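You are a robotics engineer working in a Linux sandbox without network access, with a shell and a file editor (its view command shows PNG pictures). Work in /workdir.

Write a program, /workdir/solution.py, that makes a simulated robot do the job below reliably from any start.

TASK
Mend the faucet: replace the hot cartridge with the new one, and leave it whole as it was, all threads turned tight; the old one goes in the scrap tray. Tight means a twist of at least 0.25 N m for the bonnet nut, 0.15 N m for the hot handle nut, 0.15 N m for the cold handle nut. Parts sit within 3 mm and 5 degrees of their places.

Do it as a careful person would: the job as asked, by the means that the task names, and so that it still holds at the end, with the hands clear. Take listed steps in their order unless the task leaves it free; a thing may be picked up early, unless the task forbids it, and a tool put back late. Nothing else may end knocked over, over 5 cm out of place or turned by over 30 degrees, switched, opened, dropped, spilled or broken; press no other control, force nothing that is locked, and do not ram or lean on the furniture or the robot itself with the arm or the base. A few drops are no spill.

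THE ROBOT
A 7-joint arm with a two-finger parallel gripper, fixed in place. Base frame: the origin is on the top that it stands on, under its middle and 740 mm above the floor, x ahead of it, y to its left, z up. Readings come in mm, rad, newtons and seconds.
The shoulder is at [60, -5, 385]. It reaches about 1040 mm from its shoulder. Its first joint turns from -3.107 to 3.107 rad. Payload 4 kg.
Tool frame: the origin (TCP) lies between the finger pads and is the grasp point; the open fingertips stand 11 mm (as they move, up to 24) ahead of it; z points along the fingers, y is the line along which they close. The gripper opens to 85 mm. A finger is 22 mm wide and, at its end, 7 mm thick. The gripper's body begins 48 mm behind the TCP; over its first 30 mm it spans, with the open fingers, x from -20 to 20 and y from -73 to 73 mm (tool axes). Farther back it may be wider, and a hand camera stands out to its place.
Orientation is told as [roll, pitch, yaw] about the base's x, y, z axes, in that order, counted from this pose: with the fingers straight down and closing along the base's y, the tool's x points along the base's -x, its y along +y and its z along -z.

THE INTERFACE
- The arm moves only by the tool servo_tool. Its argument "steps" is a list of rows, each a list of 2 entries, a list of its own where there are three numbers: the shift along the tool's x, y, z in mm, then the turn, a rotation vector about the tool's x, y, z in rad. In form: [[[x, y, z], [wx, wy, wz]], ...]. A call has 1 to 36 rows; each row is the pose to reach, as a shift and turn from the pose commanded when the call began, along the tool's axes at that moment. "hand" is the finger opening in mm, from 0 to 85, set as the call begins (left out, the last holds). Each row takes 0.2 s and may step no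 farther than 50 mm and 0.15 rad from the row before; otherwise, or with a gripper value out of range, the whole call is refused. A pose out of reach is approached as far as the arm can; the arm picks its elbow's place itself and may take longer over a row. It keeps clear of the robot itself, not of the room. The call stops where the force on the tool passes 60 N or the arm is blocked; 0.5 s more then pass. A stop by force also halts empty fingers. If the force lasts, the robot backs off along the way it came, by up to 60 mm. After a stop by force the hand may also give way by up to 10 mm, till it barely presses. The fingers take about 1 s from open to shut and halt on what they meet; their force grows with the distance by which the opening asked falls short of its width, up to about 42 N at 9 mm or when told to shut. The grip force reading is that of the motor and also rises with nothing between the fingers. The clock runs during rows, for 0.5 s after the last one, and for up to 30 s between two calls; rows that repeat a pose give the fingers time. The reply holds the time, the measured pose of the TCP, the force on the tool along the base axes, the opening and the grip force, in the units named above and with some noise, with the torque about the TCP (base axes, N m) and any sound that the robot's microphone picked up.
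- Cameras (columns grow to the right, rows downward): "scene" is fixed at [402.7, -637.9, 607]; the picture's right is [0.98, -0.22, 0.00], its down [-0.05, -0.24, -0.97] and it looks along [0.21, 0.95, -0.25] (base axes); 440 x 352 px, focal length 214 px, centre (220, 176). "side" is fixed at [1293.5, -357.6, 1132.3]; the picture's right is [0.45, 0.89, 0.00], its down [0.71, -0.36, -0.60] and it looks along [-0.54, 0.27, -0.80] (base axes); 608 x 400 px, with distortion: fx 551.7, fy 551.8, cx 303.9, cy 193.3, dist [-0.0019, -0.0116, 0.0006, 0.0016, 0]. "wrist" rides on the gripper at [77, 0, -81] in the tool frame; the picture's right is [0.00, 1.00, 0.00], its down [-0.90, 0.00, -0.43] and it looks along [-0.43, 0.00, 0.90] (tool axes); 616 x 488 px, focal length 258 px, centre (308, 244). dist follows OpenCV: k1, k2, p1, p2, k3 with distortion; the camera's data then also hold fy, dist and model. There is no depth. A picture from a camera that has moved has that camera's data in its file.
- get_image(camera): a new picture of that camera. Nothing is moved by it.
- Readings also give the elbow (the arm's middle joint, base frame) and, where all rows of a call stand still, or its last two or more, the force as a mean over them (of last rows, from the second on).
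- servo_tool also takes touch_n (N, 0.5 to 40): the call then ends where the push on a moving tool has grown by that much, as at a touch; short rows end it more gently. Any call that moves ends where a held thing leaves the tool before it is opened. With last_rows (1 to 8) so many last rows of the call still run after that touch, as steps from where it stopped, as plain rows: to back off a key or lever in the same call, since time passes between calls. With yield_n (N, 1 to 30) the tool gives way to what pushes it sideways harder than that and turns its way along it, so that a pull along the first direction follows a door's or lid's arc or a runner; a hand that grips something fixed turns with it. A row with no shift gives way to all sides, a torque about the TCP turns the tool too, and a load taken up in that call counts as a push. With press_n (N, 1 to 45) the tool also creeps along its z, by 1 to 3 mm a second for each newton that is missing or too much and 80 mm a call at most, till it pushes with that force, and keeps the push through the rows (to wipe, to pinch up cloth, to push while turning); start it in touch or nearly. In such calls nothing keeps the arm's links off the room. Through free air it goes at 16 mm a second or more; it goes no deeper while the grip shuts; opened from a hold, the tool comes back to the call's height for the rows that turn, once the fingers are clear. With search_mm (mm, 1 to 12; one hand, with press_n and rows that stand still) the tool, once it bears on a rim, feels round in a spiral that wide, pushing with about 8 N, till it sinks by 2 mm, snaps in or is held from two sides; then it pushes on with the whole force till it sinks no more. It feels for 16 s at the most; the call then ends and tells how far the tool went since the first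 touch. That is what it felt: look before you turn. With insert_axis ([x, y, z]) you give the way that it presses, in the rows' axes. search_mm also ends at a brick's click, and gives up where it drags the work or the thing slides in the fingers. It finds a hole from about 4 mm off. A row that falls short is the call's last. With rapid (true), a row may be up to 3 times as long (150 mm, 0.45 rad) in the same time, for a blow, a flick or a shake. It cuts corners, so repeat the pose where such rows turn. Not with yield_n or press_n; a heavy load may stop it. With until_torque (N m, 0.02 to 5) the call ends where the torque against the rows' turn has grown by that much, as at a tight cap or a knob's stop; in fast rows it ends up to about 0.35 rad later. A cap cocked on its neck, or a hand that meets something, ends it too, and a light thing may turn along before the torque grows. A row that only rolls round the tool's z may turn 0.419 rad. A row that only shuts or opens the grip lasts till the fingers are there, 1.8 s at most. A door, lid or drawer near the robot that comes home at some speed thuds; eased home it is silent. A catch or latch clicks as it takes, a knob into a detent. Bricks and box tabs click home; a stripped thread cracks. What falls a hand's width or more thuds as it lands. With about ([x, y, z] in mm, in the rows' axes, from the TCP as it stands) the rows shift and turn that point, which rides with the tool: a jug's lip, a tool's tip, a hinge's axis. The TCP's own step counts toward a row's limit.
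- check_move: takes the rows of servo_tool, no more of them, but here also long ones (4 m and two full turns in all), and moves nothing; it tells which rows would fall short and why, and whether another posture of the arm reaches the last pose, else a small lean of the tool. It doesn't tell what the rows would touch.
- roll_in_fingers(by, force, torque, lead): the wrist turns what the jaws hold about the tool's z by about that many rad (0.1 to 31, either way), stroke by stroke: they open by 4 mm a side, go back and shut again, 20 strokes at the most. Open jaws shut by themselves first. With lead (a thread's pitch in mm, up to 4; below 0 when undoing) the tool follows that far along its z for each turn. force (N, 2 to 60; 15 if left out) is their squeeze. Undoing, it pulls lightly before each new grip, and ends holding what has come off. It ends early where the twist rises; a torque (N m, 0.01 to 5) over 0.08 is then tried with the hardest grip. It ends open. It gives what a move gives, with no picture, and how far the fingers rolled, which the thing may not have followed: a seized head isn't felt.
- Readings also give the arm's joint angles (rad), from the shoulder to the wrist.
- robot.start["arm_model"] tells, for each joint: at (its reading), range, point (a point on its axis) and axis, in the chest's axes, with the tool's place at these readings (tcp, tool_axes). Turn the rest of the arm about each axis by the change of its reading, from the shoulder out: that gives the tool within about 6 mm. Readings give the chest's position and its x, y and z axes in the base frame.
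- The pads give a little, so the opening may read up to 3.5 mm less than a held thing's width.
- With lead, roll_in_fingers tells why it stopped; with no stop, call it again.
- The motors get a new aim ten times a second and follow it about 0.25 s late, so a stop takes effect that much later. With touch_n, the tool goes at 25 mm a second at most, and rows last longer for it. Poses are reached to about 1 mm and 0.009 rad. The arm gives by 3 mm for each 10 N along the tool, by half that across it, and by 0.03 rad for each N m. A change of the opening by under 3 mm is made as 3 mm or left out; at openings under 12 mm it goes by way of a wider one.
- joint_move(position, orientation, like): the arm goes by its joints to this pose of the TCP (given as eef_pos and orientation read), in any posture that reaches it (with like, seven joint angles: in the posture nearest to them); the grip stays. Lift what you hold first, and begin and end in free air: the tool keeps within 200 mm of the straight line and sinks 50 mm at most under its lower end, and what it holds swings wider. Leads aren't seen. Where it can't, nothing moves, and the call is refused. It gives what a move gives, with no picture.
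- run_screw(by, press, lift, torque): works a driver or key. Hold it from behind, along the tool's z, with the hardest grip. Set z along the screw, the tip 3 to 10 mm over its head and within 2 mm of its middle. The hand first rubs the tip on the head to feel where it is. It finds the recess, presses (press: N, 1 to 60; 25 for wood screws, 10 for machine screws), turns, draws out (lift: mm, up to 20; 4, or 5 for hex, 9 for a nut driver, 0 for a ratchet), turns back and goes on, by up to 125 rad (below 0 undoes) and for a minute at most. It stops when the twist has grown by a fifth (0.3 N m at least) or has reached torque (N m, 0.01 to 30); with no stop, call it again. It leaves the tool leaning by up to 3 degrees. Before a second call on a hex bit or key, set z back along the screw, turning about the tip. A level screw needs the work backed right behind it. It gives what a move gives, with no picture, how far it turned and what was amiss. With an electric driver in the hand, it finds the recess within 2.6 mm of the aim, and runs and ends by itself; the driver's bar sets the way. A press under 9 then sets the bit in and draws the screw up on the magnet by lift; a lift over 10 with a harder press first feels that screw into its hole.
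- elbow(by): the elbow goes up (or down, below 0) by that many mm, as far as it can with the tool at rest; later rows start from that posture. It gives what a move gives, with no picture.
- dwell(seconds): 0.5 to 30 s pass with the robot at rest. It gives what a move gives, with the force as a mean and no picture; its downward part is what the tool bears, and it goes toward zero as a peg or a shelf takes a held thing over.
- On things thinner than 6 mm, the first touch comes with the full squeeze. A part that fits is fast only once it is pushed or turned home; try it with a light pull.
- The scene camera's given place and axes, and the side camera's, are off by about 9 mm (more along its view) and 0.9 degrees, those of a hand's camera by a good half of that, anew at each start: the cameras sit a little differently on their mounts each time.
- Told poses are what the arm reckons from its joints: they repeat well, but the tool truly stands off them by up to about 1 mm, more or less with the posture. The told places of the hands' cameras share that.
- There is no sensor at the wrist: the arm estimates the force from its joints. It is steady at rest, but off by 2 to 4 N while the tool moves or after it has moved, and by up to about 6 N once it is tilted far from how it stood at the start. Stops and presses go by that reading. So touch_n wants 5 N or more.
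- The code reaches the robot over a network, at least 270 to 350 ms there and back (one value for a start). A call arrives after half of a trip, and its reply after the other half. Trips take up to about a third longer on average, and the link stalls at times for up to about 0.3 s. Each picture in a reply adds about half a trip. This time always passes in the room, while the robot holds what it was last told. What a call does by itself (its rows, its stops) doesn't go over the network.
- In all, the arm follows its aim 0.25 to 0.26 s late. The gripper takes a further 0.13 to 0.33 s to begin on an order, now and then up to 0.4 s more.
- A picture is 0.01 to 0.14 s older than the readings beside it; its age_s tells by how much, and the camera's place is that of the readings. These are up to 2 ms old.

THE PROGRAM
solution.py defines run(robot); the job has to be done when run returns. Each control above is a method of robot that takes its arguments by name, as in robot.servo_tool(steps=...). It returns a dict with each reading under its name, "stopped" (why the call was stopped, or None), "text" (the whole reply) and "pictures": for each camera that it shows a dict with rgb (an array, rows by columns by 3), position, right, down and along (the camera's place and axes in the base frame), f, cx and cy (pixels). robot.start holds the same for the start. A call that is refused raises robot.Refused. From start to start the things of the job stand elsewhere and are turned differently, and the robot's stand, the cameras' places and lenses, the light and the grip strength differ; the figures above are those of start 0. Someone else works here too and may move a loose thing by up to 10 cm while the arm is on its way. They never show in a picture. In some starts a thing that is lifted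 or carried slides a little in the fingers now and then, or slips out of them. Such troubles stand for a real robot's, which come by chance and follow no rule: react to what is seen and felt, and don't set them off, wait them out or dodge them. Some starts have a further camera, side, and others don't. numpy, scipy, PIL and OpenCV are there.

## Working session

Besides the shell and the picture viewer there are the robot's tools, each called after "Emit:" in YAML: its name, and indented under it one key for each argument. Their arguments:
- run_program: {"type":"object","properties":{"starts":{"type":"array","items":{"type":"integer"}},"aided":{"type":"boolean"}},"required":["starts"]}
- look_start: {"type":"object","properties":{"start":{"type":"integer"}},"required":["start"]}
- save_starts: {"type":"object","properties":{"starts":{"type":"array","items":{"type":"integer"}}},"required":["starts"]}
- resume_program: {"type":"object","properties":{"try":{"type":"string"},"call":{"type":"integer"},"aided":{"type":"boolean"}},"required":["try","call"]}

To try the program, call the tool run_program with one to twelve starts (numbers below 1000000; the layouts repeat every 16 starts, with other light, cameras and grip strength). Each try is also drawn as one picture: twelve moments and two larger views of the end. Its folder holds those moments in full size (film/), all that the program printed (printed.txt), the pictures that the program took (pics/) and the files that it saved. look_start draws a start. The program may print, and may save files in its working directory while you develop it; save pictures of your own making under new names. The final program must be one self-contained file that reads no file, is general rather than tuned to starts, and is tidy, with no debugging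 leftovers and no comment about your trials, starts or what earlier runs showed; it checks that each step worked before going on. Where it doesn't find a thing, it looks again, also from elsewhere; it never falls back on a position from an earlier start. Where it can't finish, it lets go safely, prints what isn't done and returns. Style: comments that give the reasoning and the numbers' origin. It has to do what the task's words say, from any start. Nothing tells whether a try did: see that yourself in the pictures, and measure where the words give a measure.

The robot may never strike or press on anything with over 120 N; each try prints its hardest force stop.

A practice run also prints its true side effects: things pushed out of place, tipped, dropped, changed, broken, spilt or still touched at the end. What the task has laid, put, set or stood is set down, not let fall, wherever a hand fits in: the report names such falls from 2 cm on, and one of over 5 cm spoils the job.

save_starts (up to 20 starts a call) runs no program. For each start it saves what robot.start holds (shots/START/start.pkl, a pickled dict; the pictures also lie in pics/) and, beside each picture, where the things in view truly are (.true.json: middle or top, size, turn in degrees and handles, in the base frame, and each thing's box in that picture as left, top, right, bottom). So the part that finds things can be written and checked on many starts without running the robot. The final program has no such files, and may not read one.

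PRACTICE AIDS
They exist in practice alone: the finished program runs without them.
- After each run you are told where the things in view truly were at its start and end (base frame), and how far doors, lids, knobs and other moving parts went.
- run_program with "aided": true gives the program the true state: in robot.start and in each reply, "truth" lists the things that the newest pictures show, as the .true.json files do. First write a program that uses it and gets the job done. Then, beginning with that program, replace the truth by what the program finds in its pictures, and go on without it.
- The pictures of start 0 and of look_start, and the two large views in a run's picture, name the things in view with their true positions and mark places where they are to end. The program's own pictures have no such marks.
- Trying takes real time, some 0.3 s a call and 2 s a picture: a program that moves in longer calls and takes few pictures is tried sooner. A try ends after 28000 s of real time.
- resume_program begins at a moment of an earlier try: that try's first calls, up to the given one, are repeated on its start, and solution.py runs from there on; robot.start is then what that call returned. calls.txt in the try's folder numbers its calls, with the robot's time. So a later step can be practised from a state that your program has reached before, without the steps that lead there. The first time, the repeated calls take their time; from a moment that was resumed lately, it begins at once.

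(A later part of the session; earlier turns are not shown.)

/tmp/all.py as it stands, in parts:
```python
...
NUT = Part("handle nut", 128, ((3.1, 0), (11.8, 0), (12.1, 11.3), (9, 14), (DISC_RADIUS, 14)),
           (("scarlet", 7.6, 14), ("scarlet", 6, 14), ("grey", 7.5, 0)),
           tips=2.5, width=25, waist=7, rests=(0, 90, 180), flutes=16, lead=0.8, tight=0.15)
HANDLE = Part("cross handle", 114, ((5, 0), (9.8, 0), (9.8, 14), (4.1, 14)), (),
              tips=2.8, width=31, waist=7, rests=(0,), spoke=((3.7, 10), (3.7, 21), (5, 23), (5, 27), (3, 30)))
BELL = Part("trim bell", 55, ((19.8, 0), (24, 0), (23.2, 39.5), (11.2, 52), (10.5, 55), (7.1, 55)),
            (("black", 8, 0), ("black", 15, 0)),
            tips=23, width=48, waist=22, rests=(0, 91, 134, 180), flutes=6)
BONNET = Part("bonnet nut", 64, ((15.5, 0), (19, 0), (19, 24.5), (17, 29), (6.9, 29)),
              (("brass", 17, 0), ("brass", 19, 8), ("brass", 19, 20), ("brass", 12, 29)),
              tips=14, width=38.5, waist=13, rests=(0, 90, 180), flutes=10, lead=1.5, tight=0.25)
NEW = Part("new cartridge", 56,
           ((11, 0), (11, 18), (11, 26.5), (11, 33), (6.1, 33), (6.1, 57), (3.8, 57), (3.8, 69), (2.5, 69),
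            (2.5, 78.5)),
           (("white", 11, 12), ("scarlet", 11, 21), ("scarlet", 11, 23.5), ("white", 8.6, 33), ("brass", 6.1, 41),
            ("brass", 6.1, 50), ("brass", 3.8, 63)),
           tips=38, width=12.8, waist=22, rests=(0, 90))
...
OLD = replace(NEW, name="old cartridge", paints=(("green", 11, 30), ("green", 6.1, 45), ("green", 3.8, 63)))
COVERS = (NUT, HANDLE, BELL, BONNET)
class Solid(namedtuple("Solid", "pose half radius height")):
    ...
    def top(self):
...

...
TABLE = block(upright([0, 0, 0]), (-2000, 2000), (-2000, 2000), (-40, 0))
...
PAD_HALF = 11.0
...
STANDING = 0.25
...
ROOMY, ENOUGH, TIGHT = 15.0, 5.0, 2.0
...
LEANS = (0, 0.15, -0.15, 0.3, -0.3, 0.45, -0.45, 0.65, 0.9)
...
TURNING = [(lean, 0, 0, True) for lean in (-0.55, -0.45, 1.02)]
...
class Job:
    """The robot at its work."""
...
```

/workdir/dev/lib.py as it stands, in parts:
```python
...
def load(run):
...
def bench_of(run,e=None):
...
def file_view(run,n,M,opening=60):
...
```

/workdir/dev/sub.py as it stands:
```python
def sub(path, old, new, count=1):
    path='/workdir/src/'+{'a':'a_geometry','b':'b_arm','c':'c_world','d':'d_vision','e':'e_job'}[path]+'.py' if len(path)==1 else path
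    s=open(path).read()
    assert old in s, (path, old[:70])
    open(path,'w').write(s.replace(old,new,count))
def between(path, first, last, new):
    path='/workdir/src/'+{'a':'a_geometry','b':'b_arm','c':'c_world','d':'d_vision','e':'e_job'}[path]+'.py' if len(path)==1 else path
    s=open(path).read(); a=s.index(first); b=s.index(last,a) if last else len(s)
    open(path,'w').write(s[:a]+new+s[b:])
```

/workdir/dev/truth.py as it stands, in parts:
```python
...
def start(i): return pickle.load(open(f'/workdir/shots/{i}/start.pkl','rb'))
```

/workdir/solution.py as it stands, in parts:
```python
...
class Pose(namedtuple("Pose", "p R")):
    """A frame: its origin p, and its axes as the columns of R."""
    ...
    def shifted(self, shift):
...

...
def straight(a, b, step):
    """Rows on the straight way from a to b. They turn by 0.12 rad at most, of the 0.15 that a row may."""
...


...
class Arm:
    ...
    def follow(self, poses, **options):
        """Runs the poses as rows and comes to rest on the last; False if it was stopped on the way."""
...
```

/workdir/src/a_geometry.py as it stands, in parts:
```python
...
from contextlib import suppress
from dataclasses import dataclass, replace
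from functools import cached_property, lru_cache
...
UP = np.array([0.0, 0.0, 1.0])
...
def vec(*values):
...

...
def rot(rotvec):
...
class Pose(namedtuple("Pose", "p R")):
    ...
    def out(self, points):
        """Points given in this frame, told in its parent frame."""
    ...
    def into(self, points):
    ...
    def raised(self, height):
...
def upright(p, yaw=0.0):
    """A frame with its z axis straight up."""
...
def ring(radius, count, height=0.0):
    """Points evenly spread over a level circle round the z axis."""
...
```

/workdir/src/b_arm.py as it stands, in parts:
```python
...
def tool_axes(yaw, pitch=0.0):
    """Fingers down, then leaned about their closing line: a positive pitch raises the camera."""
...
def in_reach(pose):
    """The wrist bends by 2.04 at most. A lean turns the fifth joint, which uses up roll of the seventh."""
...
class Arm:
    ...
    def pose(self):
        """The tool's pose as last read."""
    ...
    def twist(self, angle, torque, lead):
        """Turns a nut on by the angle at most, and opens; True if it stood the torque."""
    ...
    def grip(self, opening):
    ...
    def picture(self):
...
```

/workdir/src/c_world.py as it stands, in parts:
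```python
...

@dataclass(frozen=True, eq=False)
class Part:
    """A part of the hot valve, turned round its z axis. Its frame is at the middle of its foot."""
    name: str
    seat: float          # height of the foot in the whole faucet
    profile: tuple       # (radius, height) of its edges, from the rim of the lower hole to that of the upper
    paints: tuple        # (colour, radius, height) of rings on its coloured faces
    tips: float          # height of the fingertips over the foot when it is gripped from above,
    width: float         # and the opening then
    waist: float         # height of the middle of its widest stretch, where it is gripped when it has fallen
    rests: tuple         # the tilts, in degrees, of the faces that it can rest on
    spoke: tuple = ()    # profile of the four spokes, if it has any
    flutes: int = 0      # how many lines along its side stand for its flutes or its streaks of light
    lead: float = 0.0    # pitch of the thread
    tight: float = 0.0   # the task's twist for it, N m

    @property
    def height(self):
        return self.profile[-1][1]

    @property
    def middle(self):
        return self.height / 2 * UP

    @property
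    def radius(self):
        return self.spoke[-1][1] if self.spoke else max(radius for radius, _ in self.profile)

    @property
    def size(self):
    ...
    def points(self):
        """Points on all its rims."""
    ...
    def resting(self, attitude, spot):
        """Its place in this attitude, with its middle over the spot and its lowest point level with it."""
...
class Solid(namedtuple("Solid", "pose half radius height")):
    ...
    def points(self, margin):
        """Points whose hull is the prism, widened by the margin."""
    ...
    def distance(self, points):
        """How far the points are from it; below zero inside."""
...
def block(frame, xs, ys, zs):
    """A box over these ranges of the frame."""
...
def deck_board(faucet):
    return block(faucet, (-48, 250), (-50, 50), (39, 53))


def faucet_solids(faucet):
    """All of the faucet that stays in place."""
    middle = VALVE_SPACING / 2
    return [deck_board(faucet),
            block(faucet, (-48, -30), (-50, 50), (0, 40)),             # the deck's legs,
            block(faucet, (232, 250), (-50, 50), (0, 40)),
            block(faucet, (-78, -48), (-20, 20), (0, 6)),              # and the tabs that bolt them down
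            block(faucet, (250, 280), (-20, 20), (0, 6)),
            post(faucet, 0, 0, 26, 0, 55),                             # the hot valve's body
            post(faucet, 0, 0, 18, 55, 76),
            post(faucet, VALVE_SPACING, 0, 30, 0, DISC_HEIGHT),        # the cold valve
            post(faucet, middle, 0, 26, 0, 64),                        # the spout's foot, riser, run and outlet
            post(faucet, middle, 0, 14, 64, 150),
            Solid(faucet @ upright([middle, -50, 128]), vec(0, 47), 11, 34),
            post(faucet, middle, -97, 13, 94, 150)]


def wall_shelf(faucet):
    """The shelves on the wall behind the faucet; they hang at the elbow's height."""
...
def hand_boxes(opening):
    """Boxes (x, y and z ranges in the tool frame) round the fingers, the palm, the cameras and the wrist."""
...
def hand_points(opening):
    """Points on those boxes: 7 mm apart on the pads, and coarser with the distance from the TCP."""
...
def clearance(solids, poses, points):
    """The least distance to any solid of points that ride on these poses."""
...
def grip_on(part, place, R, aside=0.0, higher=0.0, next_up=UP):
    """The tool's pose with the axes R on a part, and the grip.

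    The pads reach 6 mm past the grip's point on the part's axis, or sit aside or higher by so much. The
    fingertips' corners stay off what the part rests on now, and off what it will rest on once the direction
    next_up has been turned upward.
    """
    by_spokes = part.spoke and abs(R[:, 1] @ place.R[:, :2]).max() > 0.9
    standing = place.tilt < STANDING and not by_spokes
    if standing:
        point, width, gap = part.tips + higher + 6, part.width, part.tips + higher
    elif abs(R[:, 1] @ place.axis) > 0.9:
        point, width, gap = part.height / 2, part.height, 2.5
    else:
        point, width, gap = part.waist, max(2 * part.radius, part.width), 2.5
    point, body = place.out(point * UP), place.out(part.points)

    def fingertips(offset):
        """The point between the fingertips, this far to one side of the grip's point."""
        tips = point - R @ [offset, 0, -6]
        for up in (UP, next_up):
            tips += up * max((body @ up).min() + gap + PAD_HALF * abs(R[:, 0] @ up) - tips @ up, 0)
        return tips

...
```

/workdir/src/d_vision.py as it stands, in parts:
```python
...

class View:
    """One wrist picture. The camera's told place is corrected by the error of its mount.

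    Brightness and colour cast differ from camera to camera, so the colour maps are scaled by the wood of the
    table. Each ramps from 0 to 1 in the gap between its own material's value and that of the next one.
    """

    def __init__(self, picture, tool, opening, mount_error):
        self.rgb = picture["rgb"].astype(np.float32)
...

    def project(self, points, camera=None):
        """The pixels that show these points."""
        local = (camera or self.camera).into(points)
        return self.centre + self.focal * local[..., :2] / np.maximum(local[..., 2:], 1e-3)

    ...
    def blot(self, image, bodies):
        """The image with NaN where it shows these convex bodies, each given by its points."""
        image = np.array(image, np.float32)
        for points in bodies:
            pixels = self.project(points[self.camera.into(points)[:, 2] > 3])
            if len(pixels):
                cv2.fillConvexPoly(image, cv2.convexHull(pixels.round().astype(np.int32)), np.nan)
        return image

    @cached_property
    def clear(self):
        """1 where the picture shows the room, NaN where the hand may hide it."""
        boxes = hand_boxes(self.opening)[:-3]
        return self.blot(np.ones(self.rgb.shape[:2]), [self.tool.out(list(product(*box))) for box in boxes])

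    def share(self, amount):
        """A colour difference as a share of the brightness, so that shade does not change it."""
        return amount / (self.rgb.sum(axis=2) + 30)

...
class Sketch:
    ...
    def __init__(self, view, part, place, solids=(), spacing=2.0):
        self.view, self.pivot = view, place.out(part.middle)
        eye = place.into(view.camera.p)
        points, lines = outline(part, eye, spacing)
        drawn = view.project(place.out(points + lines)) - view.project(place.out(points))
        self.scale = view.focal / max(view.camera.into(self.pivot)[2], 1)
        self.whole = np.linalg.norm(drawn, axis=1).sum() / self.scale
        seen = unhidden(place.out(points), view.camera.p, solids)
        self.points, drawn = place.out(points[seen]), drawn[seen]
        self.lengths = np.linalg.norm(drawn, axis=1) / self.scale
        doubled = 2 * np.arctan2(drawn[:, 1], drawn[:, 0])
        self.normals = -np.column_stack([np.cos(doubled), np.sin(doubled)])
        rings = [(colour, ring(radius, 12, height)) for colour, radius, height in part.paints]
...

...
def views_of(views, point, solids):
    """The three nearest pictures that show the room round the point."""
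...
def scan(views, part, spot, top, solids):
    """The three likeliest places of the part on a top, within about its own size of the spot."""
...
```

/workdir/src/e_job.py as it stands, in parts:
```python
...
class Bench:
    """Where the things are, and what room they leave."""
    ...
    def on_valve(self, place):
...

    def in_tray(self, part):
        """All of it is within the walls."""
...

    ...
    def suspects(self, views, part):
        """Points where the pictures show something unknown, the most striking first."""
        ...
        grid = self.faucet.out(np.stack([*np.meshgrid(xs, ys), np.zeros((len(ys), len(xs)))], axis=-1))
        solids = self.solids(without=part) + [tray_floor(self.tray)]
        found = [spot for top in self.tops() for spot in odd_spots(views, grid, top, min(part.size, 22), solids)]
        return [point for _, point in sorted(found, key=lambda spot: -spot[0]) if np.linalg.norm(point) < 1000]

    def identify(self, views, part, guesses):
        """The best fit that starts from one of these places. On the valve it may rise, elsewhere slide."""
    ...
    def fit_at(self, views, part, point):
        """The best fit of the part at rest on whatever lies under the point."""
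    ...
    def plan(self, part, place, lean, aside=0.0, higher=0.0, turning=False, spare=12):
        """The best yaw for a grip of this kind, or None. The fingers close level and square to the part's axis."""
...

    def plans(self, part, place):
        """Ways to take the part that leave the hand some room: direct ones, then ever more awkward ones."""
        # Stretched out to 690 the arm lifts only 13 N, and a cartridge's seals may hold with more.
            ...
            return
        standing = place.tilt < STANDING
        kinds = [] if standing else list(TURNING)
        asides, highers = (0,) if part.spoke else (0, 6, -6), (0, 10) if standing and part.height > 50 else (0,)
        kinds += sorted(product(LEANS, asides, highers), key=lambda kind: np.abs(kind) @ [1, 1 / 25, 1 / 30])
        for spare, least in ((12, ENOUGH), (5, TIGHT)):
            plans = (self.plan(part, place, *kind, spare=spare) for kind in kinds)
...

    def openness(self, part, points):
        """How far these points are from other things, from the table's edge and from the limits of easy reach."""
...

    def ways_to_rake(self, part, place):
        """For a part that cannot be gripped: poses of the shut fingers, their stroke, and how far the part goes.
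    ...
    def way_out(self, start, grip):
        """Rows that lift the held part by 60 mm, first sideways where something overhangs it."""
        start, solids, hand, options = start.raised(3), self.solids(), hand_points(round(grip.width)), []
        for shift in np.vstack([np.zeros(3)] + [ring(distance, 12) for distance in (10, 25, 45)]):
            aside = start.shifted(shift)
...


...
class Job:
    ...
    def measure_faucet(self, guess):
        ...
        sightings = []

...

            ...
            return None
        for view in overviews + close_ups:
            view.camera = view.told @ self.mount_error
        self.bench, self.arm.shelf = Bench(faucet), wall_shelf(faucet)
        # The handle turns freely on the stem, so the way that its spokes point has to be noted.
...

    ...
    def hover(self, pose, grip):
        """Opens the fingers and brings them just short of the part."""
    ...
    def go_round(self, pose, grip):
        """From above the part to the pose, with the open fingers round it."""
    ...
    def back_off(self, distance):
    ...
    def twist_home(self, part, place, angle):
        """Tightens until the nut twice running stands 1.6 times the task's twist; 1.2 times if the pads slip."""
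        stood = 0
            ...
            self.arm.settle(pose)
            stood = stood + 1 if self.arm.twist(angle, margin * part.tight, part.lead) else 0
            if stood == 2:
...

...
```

View /tmp/a.png

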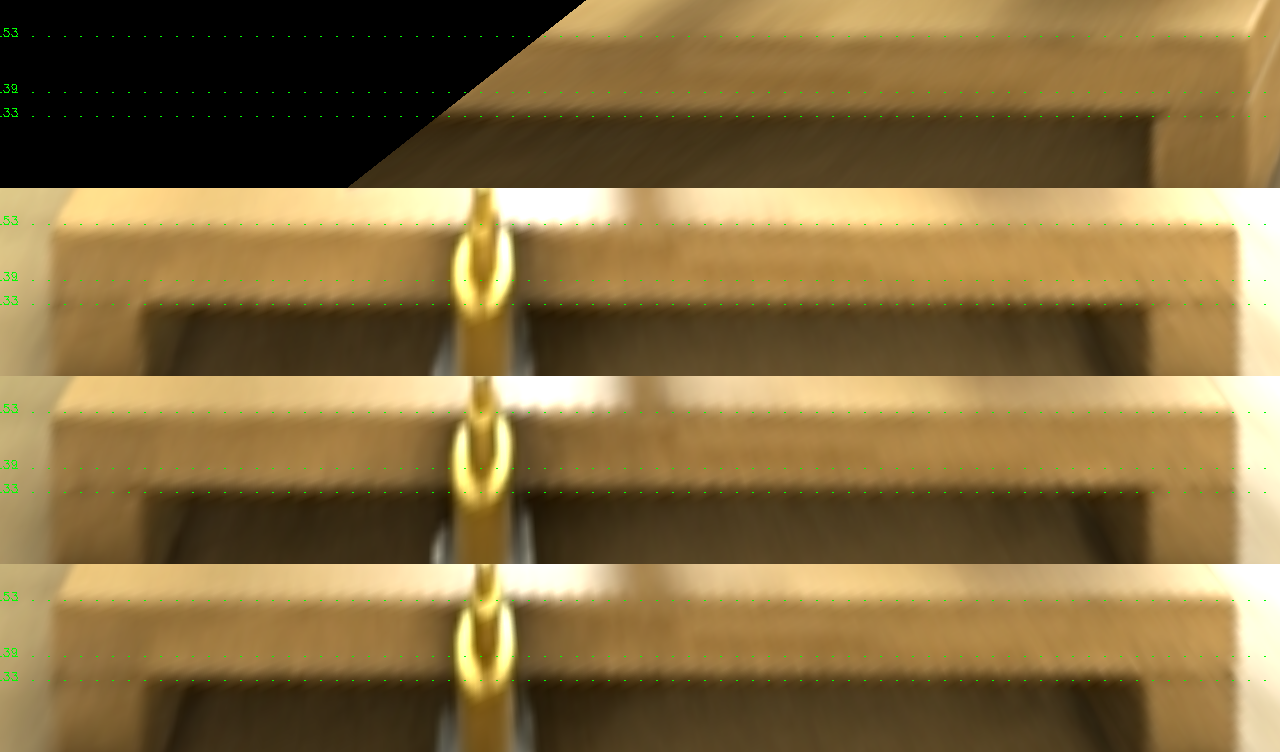

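```bash
cd /workdir; rm -rf dev/src_v4; cp -r src dev/src_v4; python3 - <<'E'
exec(open('/workdir/dev/sub.py').read())
sub('c','(-50, 50), (39, 53))','(-50, 50), (34, 53))')
sub('c','block(faucet, (-48, -30), (-50, 50), (0, 40)), ','block(faucet, (-48, -24), (-50, 50), (0, 35)), ')
sub('c','block(faucet, (232, 250), (-50, 50), (0, 40)),','block(faucet, (226, 250), (-50, 50), (0, 35)),')
sub('c','''    @cached_property
    def pieces(self):''','''    def girth(self, height):
        """Its greatest width from this height up."""
        return 2 * max(radius for radius, z in self.profile if z >= height)

    @cached_property
    def pieces(self):''')
sub('c','''        point, width, gap = part.tips + higher + 6, part.width, part.tips + higher
''','''        gap = part.tips + higher
        point, width = gap + 6, max(part.width, part.girth(gap))
''')
sub('c','''        point, width, gap = part.waist, max(2 * part.radius, part.width), 2.5
''','''        point, gap = part.waist + higher, 2.5
        width = 2 * part.radius if part.spoke else part.girth(point - PAD_HALF)
''')
sub('e','''    def plans(self, part, place):
        """Ways to take''','''    def holds(self, part, place):
        """How much higher on its axis than usual the part may be gripped; the first is the best."""
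        if place.tilt > STANDING:
            # A cartridge that lies can be drawn out by whatever shows of it: its shank, its stem or its foot.
            return (0,) if part in COVERS else (0, 24, 50, -12)
        # A cartridge's body just fits under the deck. Pulled by the shank it would cock there and jam.
        if part not in COVERS and clearance([deck_board(self.faucet)], [place.raised(8)], part.points) < 1:
            return (0,) if self.on_valve(place) else (-24, 0, 10)
        return (0, 10) if part.height > 50 else (0,)

    def plans(self, part, place):
        """Ways to take''')
sub('e','''        standing = place.tilt < STANDING
        kinds = [] if standing else list(TURNING)
        asides, highers = (0,) if part.spoke else (0, 6, -6), (0, 10) if standing and part.height > 50 else (0,)
        kinds += sorted(product(LEANS, asides, highers), key=lambda kind: np.abs(kind) @ [1, 1 / 25, 1 / 30])
''','''        kinds = [] if place.tilt < STANDING else list(TURNING)
        asides, highers = (0,) if part.spoke else (0, 6, -6), self.holds(part, place)
        kinds += sorted(product(LEANS, asides, highers),
                        key=lambda kind: abs(vec(*kind) - [0, 0, highers[0]]) @ [1, 1 / 25, 1 / 30])
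''')
sub('e','''            return (0,) if self.on_valve(place) else (-24, 0, 10)''','''            return -24, 0, 10''')
E
dev/py <<'E'
b=bench_of('037_start105'); F=b.faucet
b.places={BELL:upright([406,40,0]),HANDLE:upright([276,167,0],np.radians(76)),BONNET:upright([326,-51,0]),NUT:upright([326,33,0]),OLD:upright([704,437,4])}
b.places[NEW]=place=upright([398,254,0])
print(b.holds(NEW,place), b.holds(OLD,b.seats[OLD]))
for lean in (0.3,0.45,0.55,0.65,0.9):
  for aside in (0,6,-6):
    for h in (-24,-28,-20):
      p=b.plan(NEW,place,lean,aside,h); q=b.plan(NEW,place,-lean,aside,h)
      print(lean,aside,h,[x and (round(x.room,1),np.round(F.into(x.pose.p)).tolist()) for x in (p,q)],end=' | ')
    print()
p=next(b.plans(NEW,place)); print(p.room,F.into(p.pose.p),p.pose.axis,p.grip.width)
E
```

```text
(-24, 0, 10) (0, 10)
0.3 0 -24 [(np.float64(1.2), [62.0, 63.0, 40.0]), (np.float64(-9.4), [66.0, 62.0, 40.0])] | 0.3 0 -28 [(np.float64(1.2), [62.0, 63.0, 36.0]), (np.float64(-7.2), [64.0, 62.0, 36.0])] | 0.3 0 -20 [(np.float64(-0.8), [62.0, 63.0, 44.0]), (np.float64(-6.2), [62.0, 63.0, 44.0])] | 
0.3 6 -24 [(np.float64(3.3), [62.0, 69.0, 40.0]), (np.float64(-4.5), [62.0, 57.0, 40.0])] | 0.3 6 -28 [(np.float64(3.3), [62.0, 69.0, 36.0]), (np.float64(-4.7), [62.0, 57.0, 36.0])] | 0.3 6 -20 [(np.float64(3.3), [62.0, 69.0, 44.0]), (np.float64(-4.5), [62.0, 57.0, 44.0])] | 
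0.3 -6 -24 [(np.float64(-4.5), [62.0, 57.0, 40.0]), (np.float64(-7.9), [67.0, 67.0, 40.0])] | 0.3 -6 -28 [(np.float64(-3.5), [62.0, 57.0, 36.0]), (np.float64(-8.3), [67.0, 67.0, 36.0])] | 0.3 -6 -20 [(np.float64(-4.5), [62.0, 57.0, 44.0]), (np.float64(-8.7), [70.0, 66.0, 44.0])] | 
0.45 0 -24 [(np.float64(0.7), [62.0, 66.0, 40.0]), (np.float64(-8.7), [67.0, 63.0, 40.0])] | 0.45 0 -28 [(np.float64(3.4), [62.0, 66.0, 36.0]), (np.float64(-9.2), [68.0, 62.0, 36.0])] | 0.45 0 -20 [(np.float64(-0.2), [62.0, 66.0, 44.0]), (np.float64(-8.7), [67.0, 63.0, 44.0])] | 
0.45 6 -24 [(np.float64(3.2), [62.0, 71.0, 40.0]), (np.float64(-8.7), [63.0, 60.0, 40.0])] | 0.45 6 -28 [(np.float64(3.2), [62.0, 71.0, 36.0]), (np.float64(-9.2), [64.0, 59.0, 36.0])] | 0.45 6 -20 [(np.float64(4.0), [62.0, 71.0, 44.0]), (np.float64(-9.5), [64.0, 59.0, 44.0])] | 
0.45 -6 -24 [(np.float64(-1.8), [62.0, 60.0, 40.0]), (np.float64(-8.7), [71.0, 67.0, 40.0])] | 0.45 -6 -28 [(np.float64(-1.8), [62.0, 60.0, 36.0]), (np.float64(-9.2), [73.0, 64.0, 36.0])] | 0.45 -6 -20 [(np.float64(-4.7), [62.0, 60.0, 44.0]), (np.float64(-8.3), [71.0, 67.0, 44.0])] | 
0.55 0 -24 [(np.float64(1.8), [62.0, 67.0, 40.0]), (np.float64(-8.6), [68.0, 64.0, 40.0])] | 0.55 0 -28 [(np.float64(2.7), [62.0, 67.0, 36.0]), (np.float64(-9.4), [70.0, 63.0, 36.0])] | 0.55 0 -20 [(np.float64(-0.8), [62.0, 67.0, 44.0]), (np.float64(-9.0), [70.0, 63.0, 44.0])] | 
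0.55 6 -24 [(np.float64(4.9), [62.0, 72.0, 40.0]), (np.float64(-9.3), [65.0, 60.0, 40.0])] | 0.55 6 -28 [(np.float64(3.5), [62.0, 72.0, 36.0]), (np.float64(-9.4), [65.0, 60.0, 36.0])] | 0.55 6 -20 [(np.float64(3.0), [62.0, 72.0, 44.0]), (np.float64(-9.0), [65.0, 60.0, 44.0])] | 
0.55 -6 -24 [(np.float64(-2.0), [62.0, 62.0, 40.0]), (np.float64(-9.3), [74.0, 65.0, 40.0])] | 0.55 -6 -28 [(np.float64(0.2), [62.0, 62.0, 36.0]), (np.float64(-9.4), [74.0, 65.0, 36.0])] | 0.55 -6 -20 [(np.float64(-3.3), [62.0, 62.0, 44.0]), (np.float64(-9.0), [74.0, 65.0, 44.0])] | 
0.65 0 -24 [(np.float64(-9.2), [51.0, 61.0, 40.0]), (np.float64(-9.1), [71.0, 63.0, 40.0])] | 0.65 0 -28 [(np.float64(-9.5), [51.0, 61.0, 36.0]), (np.float64(-9.5), [71.0, 63.0, 36.0])] | 0.65 0 -20 [(np.float64(-9.2), [51.0, 61.0, 44.0]), (np.float64(-9.2), [71.0, 63.0, 44.0])] | 
0.65 6 -24 [(np.float64(-9.1), [48.0, 66.0, 40.0]), (np.float64(-9.1), [67.0, 61.0, 40.0])] | 0.65 6 -28 [(np.float64(-9.5), [47.0, 62.0, 36.0]), (np.float64(-9.5), [67.0, 61.0, 36.0])] | 0.65 6 -20 [(np.float64(-9.2), [48.0, 66.0, 44.0]), (np.float64(-9.2), [67.0, 61.0, 44.0])] | 
0.65 -6 -24 [(np.float64(-9.1), [56.0, 59.0, 40.0]), (np.float64(-9.1), [75.0, 66.0, 40.0])] | 0.65 -6 -28 [(np.float64(-9.5), [56.0, 59.0, 36.0]), (np.float64(-9.5), [75.0, 66.0, 36.0])] | 0.65 -6 -20 [(np.float64(-9.2), [56.0, 59.0, 44.0]), (np.float64(-9.2), [77.0, 62.0, 44.0])] | 
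0.9 0 -24 [(np.float64(-9.1), [50.0, 65.0, 37.0]), None] | 0.9 0 -28 [(np.float64(-9.4), [50.0, 65.0, 33.0]), None] | 0.9 0 -20 [(np.float64(-9.4), [50.0, 65.0, 41.0]), None] | 
0.9 6 -24 [(np.float64(-9.2), [47.0, 67.0, 37.0]), None] | 0.9 6 -28 [(np.float64(-9.2), [47.0, 67.0, 33.0]), None] | 0.9 6 -20 [(np.float64(-8.9), [47.0, 67.0, 41.0]), None] | 
0.9 -6 -24 [(np.float64(-9.2), [53.0, 63.0, 37.0]), None] | 0.9 -6 -28 [(np.float64(-9.2), [53.0, 63.0, 33.0]), None] | 0.9 -6 -20 [(np.float64(-9.2), [53.0, 63.0, 41.0]), None] | 
6.021244149434512 [61.8064104  71.10513919 74.38748583] [ 0.30756708 -0.30756708 -0.9004471 ] 12.8
```

```bash
cd /workdir && dev/py <<'E'
import pickle
d=pickle.load(open('/workdir/runs/037_start105/log.pkl','rb'))
print({k:[np.round(x,5).tolist() for x in d[k]] if k!='edge' else d[k] for k in ('faucet','mount','tray','leaflet','edge','handle')})
open('/workdir/dev/state105.py','w').write('STATE='+repr({k:[np.round(x,6).tolist() for x in d[k]] if k!='edge' else float(d[k]) for k in ('faucet','mount','tray','leaflet','edge','handle')})+'''
def restore(job,places):
    P=lambda k:Pose(*map(np.array,STATE[k]))
    job.mount_error=P('mount'); b=job.bench=Bench(P('faucet')); b.tray=P('tray'); b.leaflet=P('leaflet'); b.table_edge=STATE['edge']
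    b.seats[HANDLE]=P('handle'); b.places=places; job.arm.shelf=wall_shelf(b.faucet); return b
''')
E
cat > dev/t9.py <<'E'
def run(robot):
    job=Job(robot); arm=job.arm; place=upright([398,254,0]); out=vec(-0.707,0.707,0)
    b=restore(job,{BELL:upright([390,56,0]),HANDLE:upright([273,171,0],1.33),BONNET:upright([474,97,0]),NUT:upright([325,34,0]),OLD:upright([704,437,4]),NEW:place})
    def show(tag):
        robot.get_image(camera='wrist'); r=robot.dwell(seconds=0.5)
        t=[t for t in r['truth'] if t['name']=='new cartridge']
        print(tag,np.round(arm.pose.p-start.p,1),r['contact_force'],r['opening'],[(x['centre'],x['tilt']) for x in t])
    arm.grip(37); job.back_off(40)
    for kind in KINDS:
        plan=b.plan(NEW,place,*kind); print(kind,round(plan.room,1))
        job.hover(plan.pose,plan.grip); job.go_round(plan.pose,plan.grip); arm.grip(0); start=arm.aim
        for d in (0,4,10,20):
            arm.follow(straight(arm.aim,start.shifted(d*out),5)); show(d)
        arm.follow(straight(arm.aim,start,5)); show('back')
        arm.grip(plan.grip.opening); job.back_off(45)
KINDS=[(0,0,20),(0.45,6,-24),(0,0,20),(0.45,6,-24)]
E
cat src/*.py dev/state105.py dev/t9.py > solution.py
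```

```text
{'faucet': [[395.26365, 169.3741, 0.0], [[0.70679, -0.70742, 0.0], [0.70742, 0.70679, 0.0], [0.0, 0.0, 1.0]]], 'mount': [[-4.37536, -2.2937, 4.8315], [[0.99999, -0.00023, -0.00372], [0.00021, 0.99998, -0.00556], [0.00372, 0.00556, 0.99998]]], 'tray': [[715.91074, 433.82724, 0.0], [[0.27459, -0.96156, 0.0], [0.96156, 0.27459, 0.0], [0.0, 0.0, 1.0]]], 'leaflet': [[344.28267, 323.50047, 0.0], [[0.71032, -0.70388, 0.0], [0.70388, 0.71032, 0.0], [0.0, 0.0, 1.0]]], 'edge': np.float64(-158.0), 'handle': [[395.26365, 169.3741, 114.0], [[0.6916, -0.72228, 0.0], [0.72228, 0.6916, 0.0], [0.0, 0.0, 1.0]]]}
```

Emit:
resume_program:
  try: "037_start105"
  call: 241
  aided: true

```text
start 105: the program ran to its end; ended at 686 s after 118 calls; force stops 0; side effects: none; picture: runs/042_start105/film.png
truly, at the start (base frame, mm): new cartridge middle [398.0, 254.0, 40.0], turned 173.0 degrees; trim bell middle [395.0, 169.0, 83.0], turned 45.0 degrees; cross handle middle [395.0, 169.0, 121.0], turned 45.0 degrees; trim bell middle [538.0, 312.0, 83.0], turned 45.0 degrees; cross handle middle [538.0, 312.0, 121.0], turned 45.0 degrees; hot handle nut middle [395.0, 169.0, 135.0], turned 45.0 degrees; cold handle nut middle [538.0, 312.0, 135.0], turned 45.0 degrees; scrap tray inside top [714.0, 430.0, 4.0], turned 74.0 degrees; leaflet middle [277.0, 392.0, 133.0], turned 45.0 degrees
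truly, at the end (base frame, mm): new cartridge middle [397.0, 255.0, 40.0], turned 173.0 degrees; trim bell middle [390.0, 56.0, 28.0], turned 105.0 degrees; cross handle middle [273.0, 171.0, 7.0], turned 76.0 degrees; trim bell middle [538.0, 312.0, 83.0], turned 45.0 degrees; cross handle middle [538.0, 312.0, 121.0], turned 45.0 degrees; bonnet nut middle [474.0, 97.0, 15.0], turned -66.0 degrees; hot handle nut middle [325.0, 34.0, 7.0], turned -14.0 degrees; cold handle nut middle [538.0, 312.0, 135.0], turned 45.0 degrees; hot cartridge middle [704.0, 438.0, 44.0], turned 44.0 degrees; scrap tray inside top [714.0, 430.0, 4.0], turned 74.0 degrees; leaflet middle [277.0, 392.0, 133.0], turned 45.0 degrees; scrap tray middle [714.0, 430.0, 14.0], turned 74.0 degrees
(0, 0, 20) 6.2
0 [ 0.  -0.4  0.3] [-0.4, -0.4, 2.2] 8.1 [([398.0, 254.0, 40.0], 0)]
4 [-0.1 -0.3  0.3] [2.7, -4.8, 0.9] 8.1 [([398.0, 254.0, 40.0], 0)]
10 [-0.4  0.   0.3] [9.0, -9.1, 0.4] 8.1 [([398.0, 254.0, 40.0], 0)]
20 [-1.9  1.8  0.1] [17.5, -16.7, 0.0] 8.1 [([398.0, 254.0, 40.0], 0)]
back [-1.6  1.5  0.2] [-1.6, 2.0, 0.2] 8.1 [([398.0, 254.0, 40.0], 1)]
(0.45, 6, -24) 3.2
0 [ 0.1 -0.2  0. ] [-1.8, -0.4, -0.3] 21.6 [([398.0, 254.0, 40.0], 1)]
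4 [ 0.1  0.  -0.1] [3.1, -4.1, -0.3] 21.6 [([397.0, 254.0, 40.0], 0)]
10 [-6.7  7.  -0.1] [-0.5, -0.6, -0.5] 21.6 [([391.0, 261.0, 40.0], 1)]
20 [-14.5  14.3  -0.1] [0.0, 0.8, -0.7] 21.6 [([383.0, 268.0, 40.0], 1)]
back [-0.3  0.8  0.2] [-1.9, 1.9, -1.1] 21.6 [([397.0, 255.0, 40.0], 1)]
(0, 0, 20) 6.2
0 [ 0.6 -0.1  0.2] [-0.8, 0.7, 0.5] 8.1 [([397.0, 255.0, 40.0], 0)]
4 [0.2 0.2 0.1] [3.6, -2.9, -0.1] 8.1 [([397.0, 255.0, 40.0], 0)]
10 [-0.1  0.5  0.2] [9.2, -8.2, -0.3] 8.1 [([397.0, 255.0, 40.0], 0)]
20 [-1.9  2.1  0.2] [-1.0, 0.2, 0.0] 8.1 [([383.0, 268.0, 40.0], 0)]
back [-0.6  0.5  0.4] [-3.3, 0.5, -0.2] 8.1 [([397.0, 255.0, 40.0], 1)]
(0.45, 6, -24) 3.2
0 [-0.  -0.2  0.2] [-1.7, -0.5, -1.5] 21.6 [([397.0, 255.0, 40.0], 1)]
4 [-2.2  2.2  0.5] [-0.3, 0.4, -1.5] 21.6 [([394.0, 257.0, 40.0], 1)]
10 [-6.5  7.1  0.2] [0.0, 0.3, 0.0] 21.6 [([391.0, 262.0, 40.0], 1)]
20 [-13.7  13.7   0. ] [0.0, 1.1, -0.9] 21.6 [([384.0, 269.0, 40.0], 1)]
back [-0.   0.4  0.2] [-3.3, 2.2, -1.1] 21.6 [([397.0, 255.0, 40.0], 1)]
```

```bash
cd /workdir && python3 - <<'E'
exec(open('/workdir/dev/sub.py').read())
between('e','    def holds(self, part, place):','    def plans(self, part, place):','''    def holds(self, part, place):
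        """How much higher on its axis than usual the part may be gripped, in groups: the better ones first."""
        if part in COVERS:
            return [(0, 10) if place.tilt < STANDING and part.height > 50 else (0,)]
        if place.tilt > STANDING:
            # A cartridge that lies can also be drawn out by whatever shows of it: its shank, stem or foot.
            return [(0,), (24, 50, -12)]
        # Its body just fits under the deck. Pulled by the shank it would cock there and jam; by the body it slides.
        return [(-24,), (0, 10)] if self.under_deck(place.out(part.points)) else [(0, 10)]

''')
between('e','        kinds = [] if place.tilt < STANDING else list(TURNING)','    def openness','''        turning, asides = [] if place.tilt < STANDING else TURNING, (0,) if part.spoke else (0, 6, -6)
        for highers, (spare, least) in product(self.holds(part, place), ((12, ENOUGH), (5, TIGHT))):
            kinds = sorted(product(LEANS, asides, highers), key=lambda kind: np.abs(kind) @ [1, 1 / 25, 1 / 30])
            plans = (self.plan(part, place, *kind, spare=spare) for kind in turning + kinds)
            yield from (plan for plan in plans if plan and plan.room >= least)

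''')
sub('e','''    def in_tray(self, part):''','''    def under_deck(self, points):
        """Whether the deck's board lies over any of the points."""
        board = deck_board(self.faucet)
        return ((board.distance(points * [1, 1, 0] + board.top * UP) < 1) & (points[:, 2] < board.pose.p[2])).any()

    def in_tray(self, part):''')
sub('e','''        start, solids, hand, options = start.raised(3), self.solids(), hand_points(round(grip.width)), []
        for shift in np.vstack([np.zeros(3)] + [ring(distance, 12) for distance in (10, 25, 45)]):''','''        start = start.raised(0 if self.under_deck(start.out(grip.body)) else 3)
        solids, hand, options = self.solids(), hand_points(round(grip.width)), []
        for shift in np.vstack([np.zeros(3)] + [ring(distance, 12) for distance in (10, 25, 45, 70)]):''')
between('d','class View:','    def project(','''@dataclass(frozen=True, eq=False)
class View:
    """One wrist picture, with the tool's pose and opening then, and solids that count as hiding what is behind.

    Brightness and colour cast differ from camera to camera, so the colour maps are scaled by the wood of the
    table. Each ramps from 0 to 1 in the gap between its own material's value and that of the next one.
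    """
    picture: dict
    tool: Pose
    opening: float
    mount_error: Pose
    screens: tuple = ()
    blurs: dict = field(default_factory=dict, init=False)

    @cached_property
    def rgb(self):
        return self.picture["rgb"].astype(np.float32)

    @cached_property
    def told(self):
        axes = np.column_stack([self.picture[name] for name in ("right", "down", "along")])
        return Pose(np.array(self.picture["position"], float), Rotation.from_matrix(axes).as_matrix())

    @cached_property
    def camera(self):
        """The camera's told place, corrected by the error of its mount."""
        return self.told @ self.mount_error

''')
sub('d','''        return self.centre + self.focal * local[..., :2] / np.maximum(local[..., 2:], 1e-3)''','''        centre = vec(self.picture["cx"], self.picture["cy"]) - 0.5
        return centre + self.picture["f"] * local[..., :2] / np.maximum(local[..., 2:], 1e-3)''')
sub('d','view.focal /','view.picture["f"] /')
sub('d','''        """1 where the picture shows the room, NaN where the hand may hide it."""
        boxes = hand_boxes(self.opening)[:-3]
        return self.blot(np.ones(self.rgb.shape[:2]), [self.tool.out(list(product(*box))) for box in boxes])''','''        """1 where the picture shows the room, NaN where the hand or a screen may hide it."""
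        hand = [self.tool.out(list(product(*box))) for box in hand_boxes(self.opening)[:-3]]
        return self.blot(np.ones(self.rgb.shape[:2]), hand + [solid.points(1) for solid in self.screens])''')
sub('a','from dataclasses import dataclass, replace','from dataclasses import dataclass, field, replace')
sub('e','''        for view in overviews + close_ups:
            view.camera = view.told @ self.mount_error
''','''        overviews, close_ups = ([replace(view, mount_error=self.mount_error) for view in views]
                                for views in (overviews, close_ups))
''')
sub('e','''        solids = self.solids(without=part)
        views = views_of(views, point, solids)
        return self.identify(views, part, scan(views, part, vec(*point[:2], top.top), top, solids))''','''        solids, board = self.solids(without=part), deck_board(self.faucet)
        views = views_of(views, point, solids)
        guesses = scan(views, part, vec(*point[:2], top.top), top, solids)
        if top is TABLE and board.distance(point) < 60:
            # It may lie partly under the deck; what that hides must not count against it.
            screened = [replace(view, screens=(board,)) for view in views]
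            guesses += scan(screened, part, point * [1, 1, 0], top, solids)
        return self.identify(views, part, guesses)''')
sub('e','''        """Tightens until the nut twice running stands 1.6 times the task's twist; 1.2 times if the pads slip."""''','''        """Tightens until the nut has twice stood 1.6 times the task's twist; 1.2 times if the pads slip."""''')
sub('e','stood = stood + 1 if self.arm.twist(angle, margin * part.tight, part.lead) else 0','stood += self.arm.twist(angle, margin * part.tight, part.lead)')
E
sed -i 's/v\.focal/v.picture["f"]/g' dev/lib.py dev/rounds.py; grep -n "focal\|\.centre" src/*.py dev/*.py | grep -v final_v1 | head; cat dev/rounds.py; dev/py <<'E'
import time
F,M,_=load('037_start105'); b=bench_of('037_start105')
b.places={BELL:upright([406,40,0]),HANDLE:upright([276,167,0],np.radians(76)),BONNET:upright([326,-51,0]),NUT:upright([326,33,0]),OLD:upright([704,437,4])}
P=vec(491,325,11)
for ns in ((317,321,325),(328,332,336),(340,347,351),(355,359,363)):
    vs=[file_view('036_start105',n,M,37) for n in ns]
    for s in b.suspects(vs,NEW)[:5]:
        t=time.time(); f=b.fit_at(vs,NEW,s); print(np.round(F.into(s)),f.place and (np.round(f.place.out(NEW.middle)),np.round(f.place.axis,2)),np.round(f[1:],2),round(time.time()-t,1))
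    print()
b.places[NEW]=place=NEW.resting(rot(np.radians(88)*UP)@rot([0,np.pi/2,0]),P*[1,1,0])
t=time.time()
for p in islice(b.plans(NEW,place),5): print(round(p.room,1),np.round(F.into(p.pose.out([0,0,24]))),np.round(p.pose.axis,2),p.grip.width,np.round(place.into(p.pose.out([0,0,24]))),time.time()-t)
p=next(b.plans(NEW,upright([398,254,0]))); print(p.room,F.into(p.pose.p),p.pose.axis,p.grip.width,p.grip.spare)
del b.places[NEW]; print([np.round(F.into(r.p)-F.into(p.pose.p)).tolist() for r in b.way_out(p.pose,p.grip)])
E
```

```text
exec(open('/workdir/dev/lib.py').read())
def rounds(runs,name=None,dist=175):
    for run in runs:
        try: F,M,E=load(run)
        except Exception: continue
        for i,e in enumerate(E):
            if 'round' in e and e['round'][2]==dist and (name is None or e['round'][0]==name):
                part=PARTS[e['round'][0]]; es=[x for x in E[max(i-2,0):i+1] if x['n']>e['n']-12]
                b=bench_of(run,e); b.places.pop(part,None)
                ts=[t for t in (truth_of(x,part,e['round'][1]) for x in es) if t]
                yield run,e['n'],part,b,[view_of(x,M) for x in es],np.array(e['round'][1]),(ts[-1] if ts else None)
def allruns(lo=21): return [os.path.basename(d) for d in sorted(glob.glob('/workdir/runs/*')) if int(os.path.basename(d)[:3])>=lo]
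[192.  52.  22.] (array([490., 326.,  11.]), array([0.03, 1.  , 0.  ])) [121.14   0.31   0.41] 4.4
[ 12. -26.  75.] (array([403., 189.,  92.]), array([0., 0., 1.])) [-7.06  0.2   0.62] 1.3
[-21.  49.  75.] (array([377., 152.,  64.]), array([-0.74, -0.68,  0.  ])) [-20.82   0.16   0.27] 1.6
[  36. -131.   22.] (array([512.,  63.,  11.]), array([-0.46,  0.89,  0.  ])) [1.16 0.26 0.36] 1.5
[ 129. -110.   22.] (array([579., 216.,  11.]), array([0.74, 0.68, 0.  ])) [-0.99  0.19  0.28] 1.6

[ 15. -26.  75.] (array([403., 184.,  92.]), array([0., 0., 1.])) [6.13 0.25 0.66] 1.4
[192.  52.  22.] (array([490., 326.,  11.]), array([0.03, 1.  , 0.  ])) [123.48   0.33   0.38] 4.4
[-27.  49.  75.] (array([369., 167.,  61.]), array([-1.  , -0.06,  0.  ])) [-39.12   0.13   0.38] 1.7
[  27. -128.   22.] (array([474., 121.,  11.]), array([ 0.65, -0.76,  0.  ])) [1.46 0.3  0.37] 0.7
[ -54. -146.   22.] (array([487.,  56.,  11.]), array([ 0.14, -0.99,  0.  ])) [-0.37  0.12  0.03] 0.7

[-48.   1.  75.] (array([399., 142.,  64.]), array([ 0.09, -1.  ,  0.  ])) [15.17  0.35  0.3 ] 0.5
[198.  52.  22.] (array([491., 326.,  11.]), array([0.02, 1.  , 0.  ])) [97.12  0.31  0.33] 4.4
[18. 49. 75.] (array([400., 189.,  92.]), array([0., 0., 1.])) [-23.68   0.19   0.64] 1.1
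[  93. -146.   22.] (array([556., 105.,  11.]), array([-0.8, -0.6,  0. ])) [-47.82   0.16   0.86] 1.5
[-237.   19.   22.] (array([196., -16.,  11.]), array([-0.82, -0.57,  0.  ])) [13.36  0.26  0.4 ] 1.6

[207.  55.  22.] (array([490., 326.,  11.]), array([0.03, 1.  , 0.  ])) [41.78  0.2   0.37] 4.3
[-21.  13.  75.] (array([395., 143.,  64.]), array([ 0.05, -1.  ,  0.  ])) [16.43  0.3   0.64] 0.6
[-48. -20.  75.] (array([395., 143.,  64.]), array([ 0.05, -1.  ,  0.  ])) [15.76  0.3   0.64] 0.5
[ 312. -134.   22.] (array([740., 331.,  11.]), array([ 0.99, -0.11,  0.  ])) [-0.72  0.2   0.54] 1.6
[ 30. -20.  75.] (array([457., 199.,  64.]), array([-0.14, -0.99,  0.  ])) [19.96  0.6   0.17] 0.7

3.638580203779604 [61.80432202 66.46016663 39.11480192] [ 0.10566872 -0.10566872 -0.98877108] 22 5
[[0.0, 0.0, 0.0], [-3.0, 3.0, 0.0], [-6.0, 6.0, 0.0], [-9.0, 9.0, 0.0], [-12.0, 12.0, 0.0], [-15.0, 15.0, 0.0], [-18.0, 18.0, 0.0], [-18.0, 18.0, 9.0], [-18.0, 18.0, 17.0], [-18.0, 18.0, 26.0], [-18.0, 18.0, 34.0], [-18.0, 18.0, 43.0], [-18.0, 18.0, 51.0], [-18.0, 18.0, 60.0]]
```

```bash
cd /workdir && dev/py <<'E'
b=bench_of('037_start105'); F=b.faucet
b.places={BELL:upright([406,40,0]),HANDLE:upright([276,167,0],np.radians(76)),BONNET:upright([326,-51,0]),NUT:upright([326,33,0]),OLD:upright([704,437,4])}
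P=vec(490,326,11)
b.places[NEW]=place=NEW.resting(rot(np.radians(88)*UP)@rot([0,np.pi/2,0]),P*[1,1,0])
S=b.solids(without=NEW)
for h in (24,50,56):
  for lean in (0.3,0.45,0.65,0.75,0.9,-0.3,-0.45,-0.6):
    row=[]
    for aside in (0,6,-6):
      for yaw in (88,268):
        R=tool_axes(np.radians(yaw),lean)
        if R[1,2]>0: continue
        pose,grip=grip_on(NEW,place,R,aside,h); grip=grip._replace(spare=5)
        d=[s.distance(pose.out(hand_points(grip.opening))).min() for s in S]
        row.append((aside,yaw,bool(in_reach(pose)),round(min(d),1),int(np.argmin(d)),round(place.into(pose.out([0,0,24]))[2])))
    print(h,lean,[tuple(map(float,r)) for r in row])
print([ (g.round(1).tolist(),p.p.round().tolist()) for p,s,g in b.ways_to_rake(NEW,place)][:3])
E
```

```text
24 0.3 [(0.0, 88.0, 0.0, -24.1, 8.0, 41.0), (6.0, 88.0, 0.0, -22.6, 8.0, 44.0), (-6.0, 88.0, 0.0, -24.1, 8.0, 41.0)]
24 0.45 [(0.0, 88.0, 0.0, -15.1, 8.0, 41.0), (6.0, 88.0, 0.0, -12.6, 8.0, 43.0), (-6.0, 88.0, 0.0, -15.1, 8.0, 41.0)]
24 0.65 [(0.0, 88.0, 0.0, -8.8, 1.0, 40.0), (6.0, 88.0, 0.0, -8.8, 1.0, 42.0), (-6.0, 88.0, 0.0, -8.8, 1.0, 40.0)]
24 0.75 [(0.0, 88.0, 0.0, -9.4, 1.0, 40.0), (6.0, 88.0, 0.0, -9.4, 1.0, 42.0), (-6.0, 88.0, 0.0, -9.0, 1.0, 38.0)]
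24 0.9 [(0.0, 88.0, 0.0, -11.5, 13.0, 39.0), (6.0, 88.0, 0.0, -11.9, 13.0, 41.0), (-6.0, 88.0, 0.0, -11.5, 13.0, 39.0)]
24 -0.3 [(0.0, 268.0, 1.0, -24.1, 8.0, 41.0), (6.0, 268.0, 1.0, -24.1, 8.0, 41.0), (-6.0, 268.0, 1.0, -22.6, 8.0, 44.0)]
24 -0.45 [(0.0, 268.0, 1.0, -15.1, 8.0, 41.0), (6.0, 268.0, 1.0, -15.1, 8.0, 41.0), (-6.0, 268.0, 1.0, -12.6, 8.0, 43.0)]
24 -0.6 [(0.0, 268.0, 1.0, -9.4, 1.0, 40.0), (6.0, 268.0, 1.0, -9.4, 1.0, 40.0), (-6.0, 268.0, 1.0, -9.4, 1.0, 43.0)]
50 0.3 [(0.0, 88.0, 0.0, -8.2, 1.0, 67.0), (6.0, 88.0, 0.0, -8.3, 1.0, 70.0), (-6.0, 88.0, 0.0, -8.2, 1.0, 67.0)]
50 0.45 [(0.0, 88.0, 0.0, -6.7, 1.0, 67.0), (6.0, 88.0, 0.0, -6.5, 1.0, 69.0), (-6.0, 88.0, 0.0, -6.7, 1.0, 67.0)]
50 0.65 [(0.0, 88.0, 0.0, -4.5, 1.0, 66.0), (6.0, 88.0, 0.0, -3.1, 1.0, 68.0), (-6.0, 88.0, 0.0, -4.5, 1.0, 66.0)]
50 0.75 [(0.0, 88.0, 0.0, -10.0, 13.0, 66.0), (6.0, 88.0, 0.0, -10.0, 13.0, 68.0), (-6.0, 88.0, 0.0, -8.4, 13.0, 64.0)]
50 0.9 [(0.0, 88.0, 0.0, -11.9, 13.0, 65.0), (6.0, 88.0, 0.0, -10.6, 13.0, 67.0), (-6.0, 88.0, 0.0, -11.9, 13.0, 65.0)]
50 -0.3 [(0.0, 268.0, 1.0, -8.2, 1.0, 67.0), (6.0, 268.0, 1.0, -8.2, 1.0, 67.0), (-6.0, 268.0, 1.0, -8.3, 1.0, 70.0)]
50 -0.45 [(0.0, 268.0, 1.0, -6.7, 1.0, 67.0), (6.0, 268.0, 1.0, -6.7, 1.0, 67.0), (-6.0, 268.0, 1.0, -6.5, 1.0, 69.0)]
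50 -0.6 [(0.0, 268.0, 1.0, -5.5, 1.0, 66.0), (6.0, 268.0, 1.0, -5.5, 1.0, 66.0), (-6.0, 268.0, 1.0, -3.8, 1.0, 69.0)]
56 0.3 [(0.0, 88.0, 0.0, -6.1, 1.0, 73.0), (6.0, 88.0, 0.0, -5.2, 1.0, 76.0), (-6.0, 88.0, 0.0, -6.1, 1.0, 73.0)]
56 0.45 [(0.0, 88.0, 0.0, -4.4, 1.0, 73.0), (6.0, 88.0, 0.0, -3.5, 8.0, 75.0), (-6.0, 88.0, 0.0, -4.4, 1.0, 73.0)]
56 0.65 [(0.0, 88.0, 0.0, -3.1, 1.0, 72.0), (6.0, 88.0, 0.0, -4.3, 13.0, 74.0), (-6.0, 88.0, 0.0, -3.1, 1.0, 72.0)]
56 0.75 [(0.0, 88.0, 0.0, -12.3, 13.0, 72.0), (6.0, 88.0, 0.0, -12.3, 13.0, 74.0), (-6.0, 88.0, 0.0, -10.6, 13.0, 70.0)]
56 0.9 [(0.0, 88.0, 0.0, -11.4, 13.0, 71.0), (6.0, 88.0, 0.0, -12.5, 13.0, 73.0), (-6.0, 88.0, 0.0, -11.4, 13.0, 71.0)]
56 -0.3 [(0.0, 268.0, 1.0, -6.1, 1.0, 73.0), (6.0, 268.0, 1.0, -6.1, 1.0, 73.0), (-6.0, 268.0, 1.0, -5.2, 1.0, 76.0)]
56 -0.45 [(0.0, 268.0, 1.0, -4.4, 1.0, 73.0), (6.0, 268.0, 1.0, -4.4, 1.0, 73.0), (-6.0, 268.0, 1.0, -6.1, 13.0, 75.0)]
56 -0.6 [(0.0, 268.0, 1.0, -5.1, 13.0, 72.0), (6.0, 268.0, 1.0, -5.1, 13.0, 72.0), (-6.0, 268.0, 1.0, -6.6, 13.0, 75.0)]
[]
```

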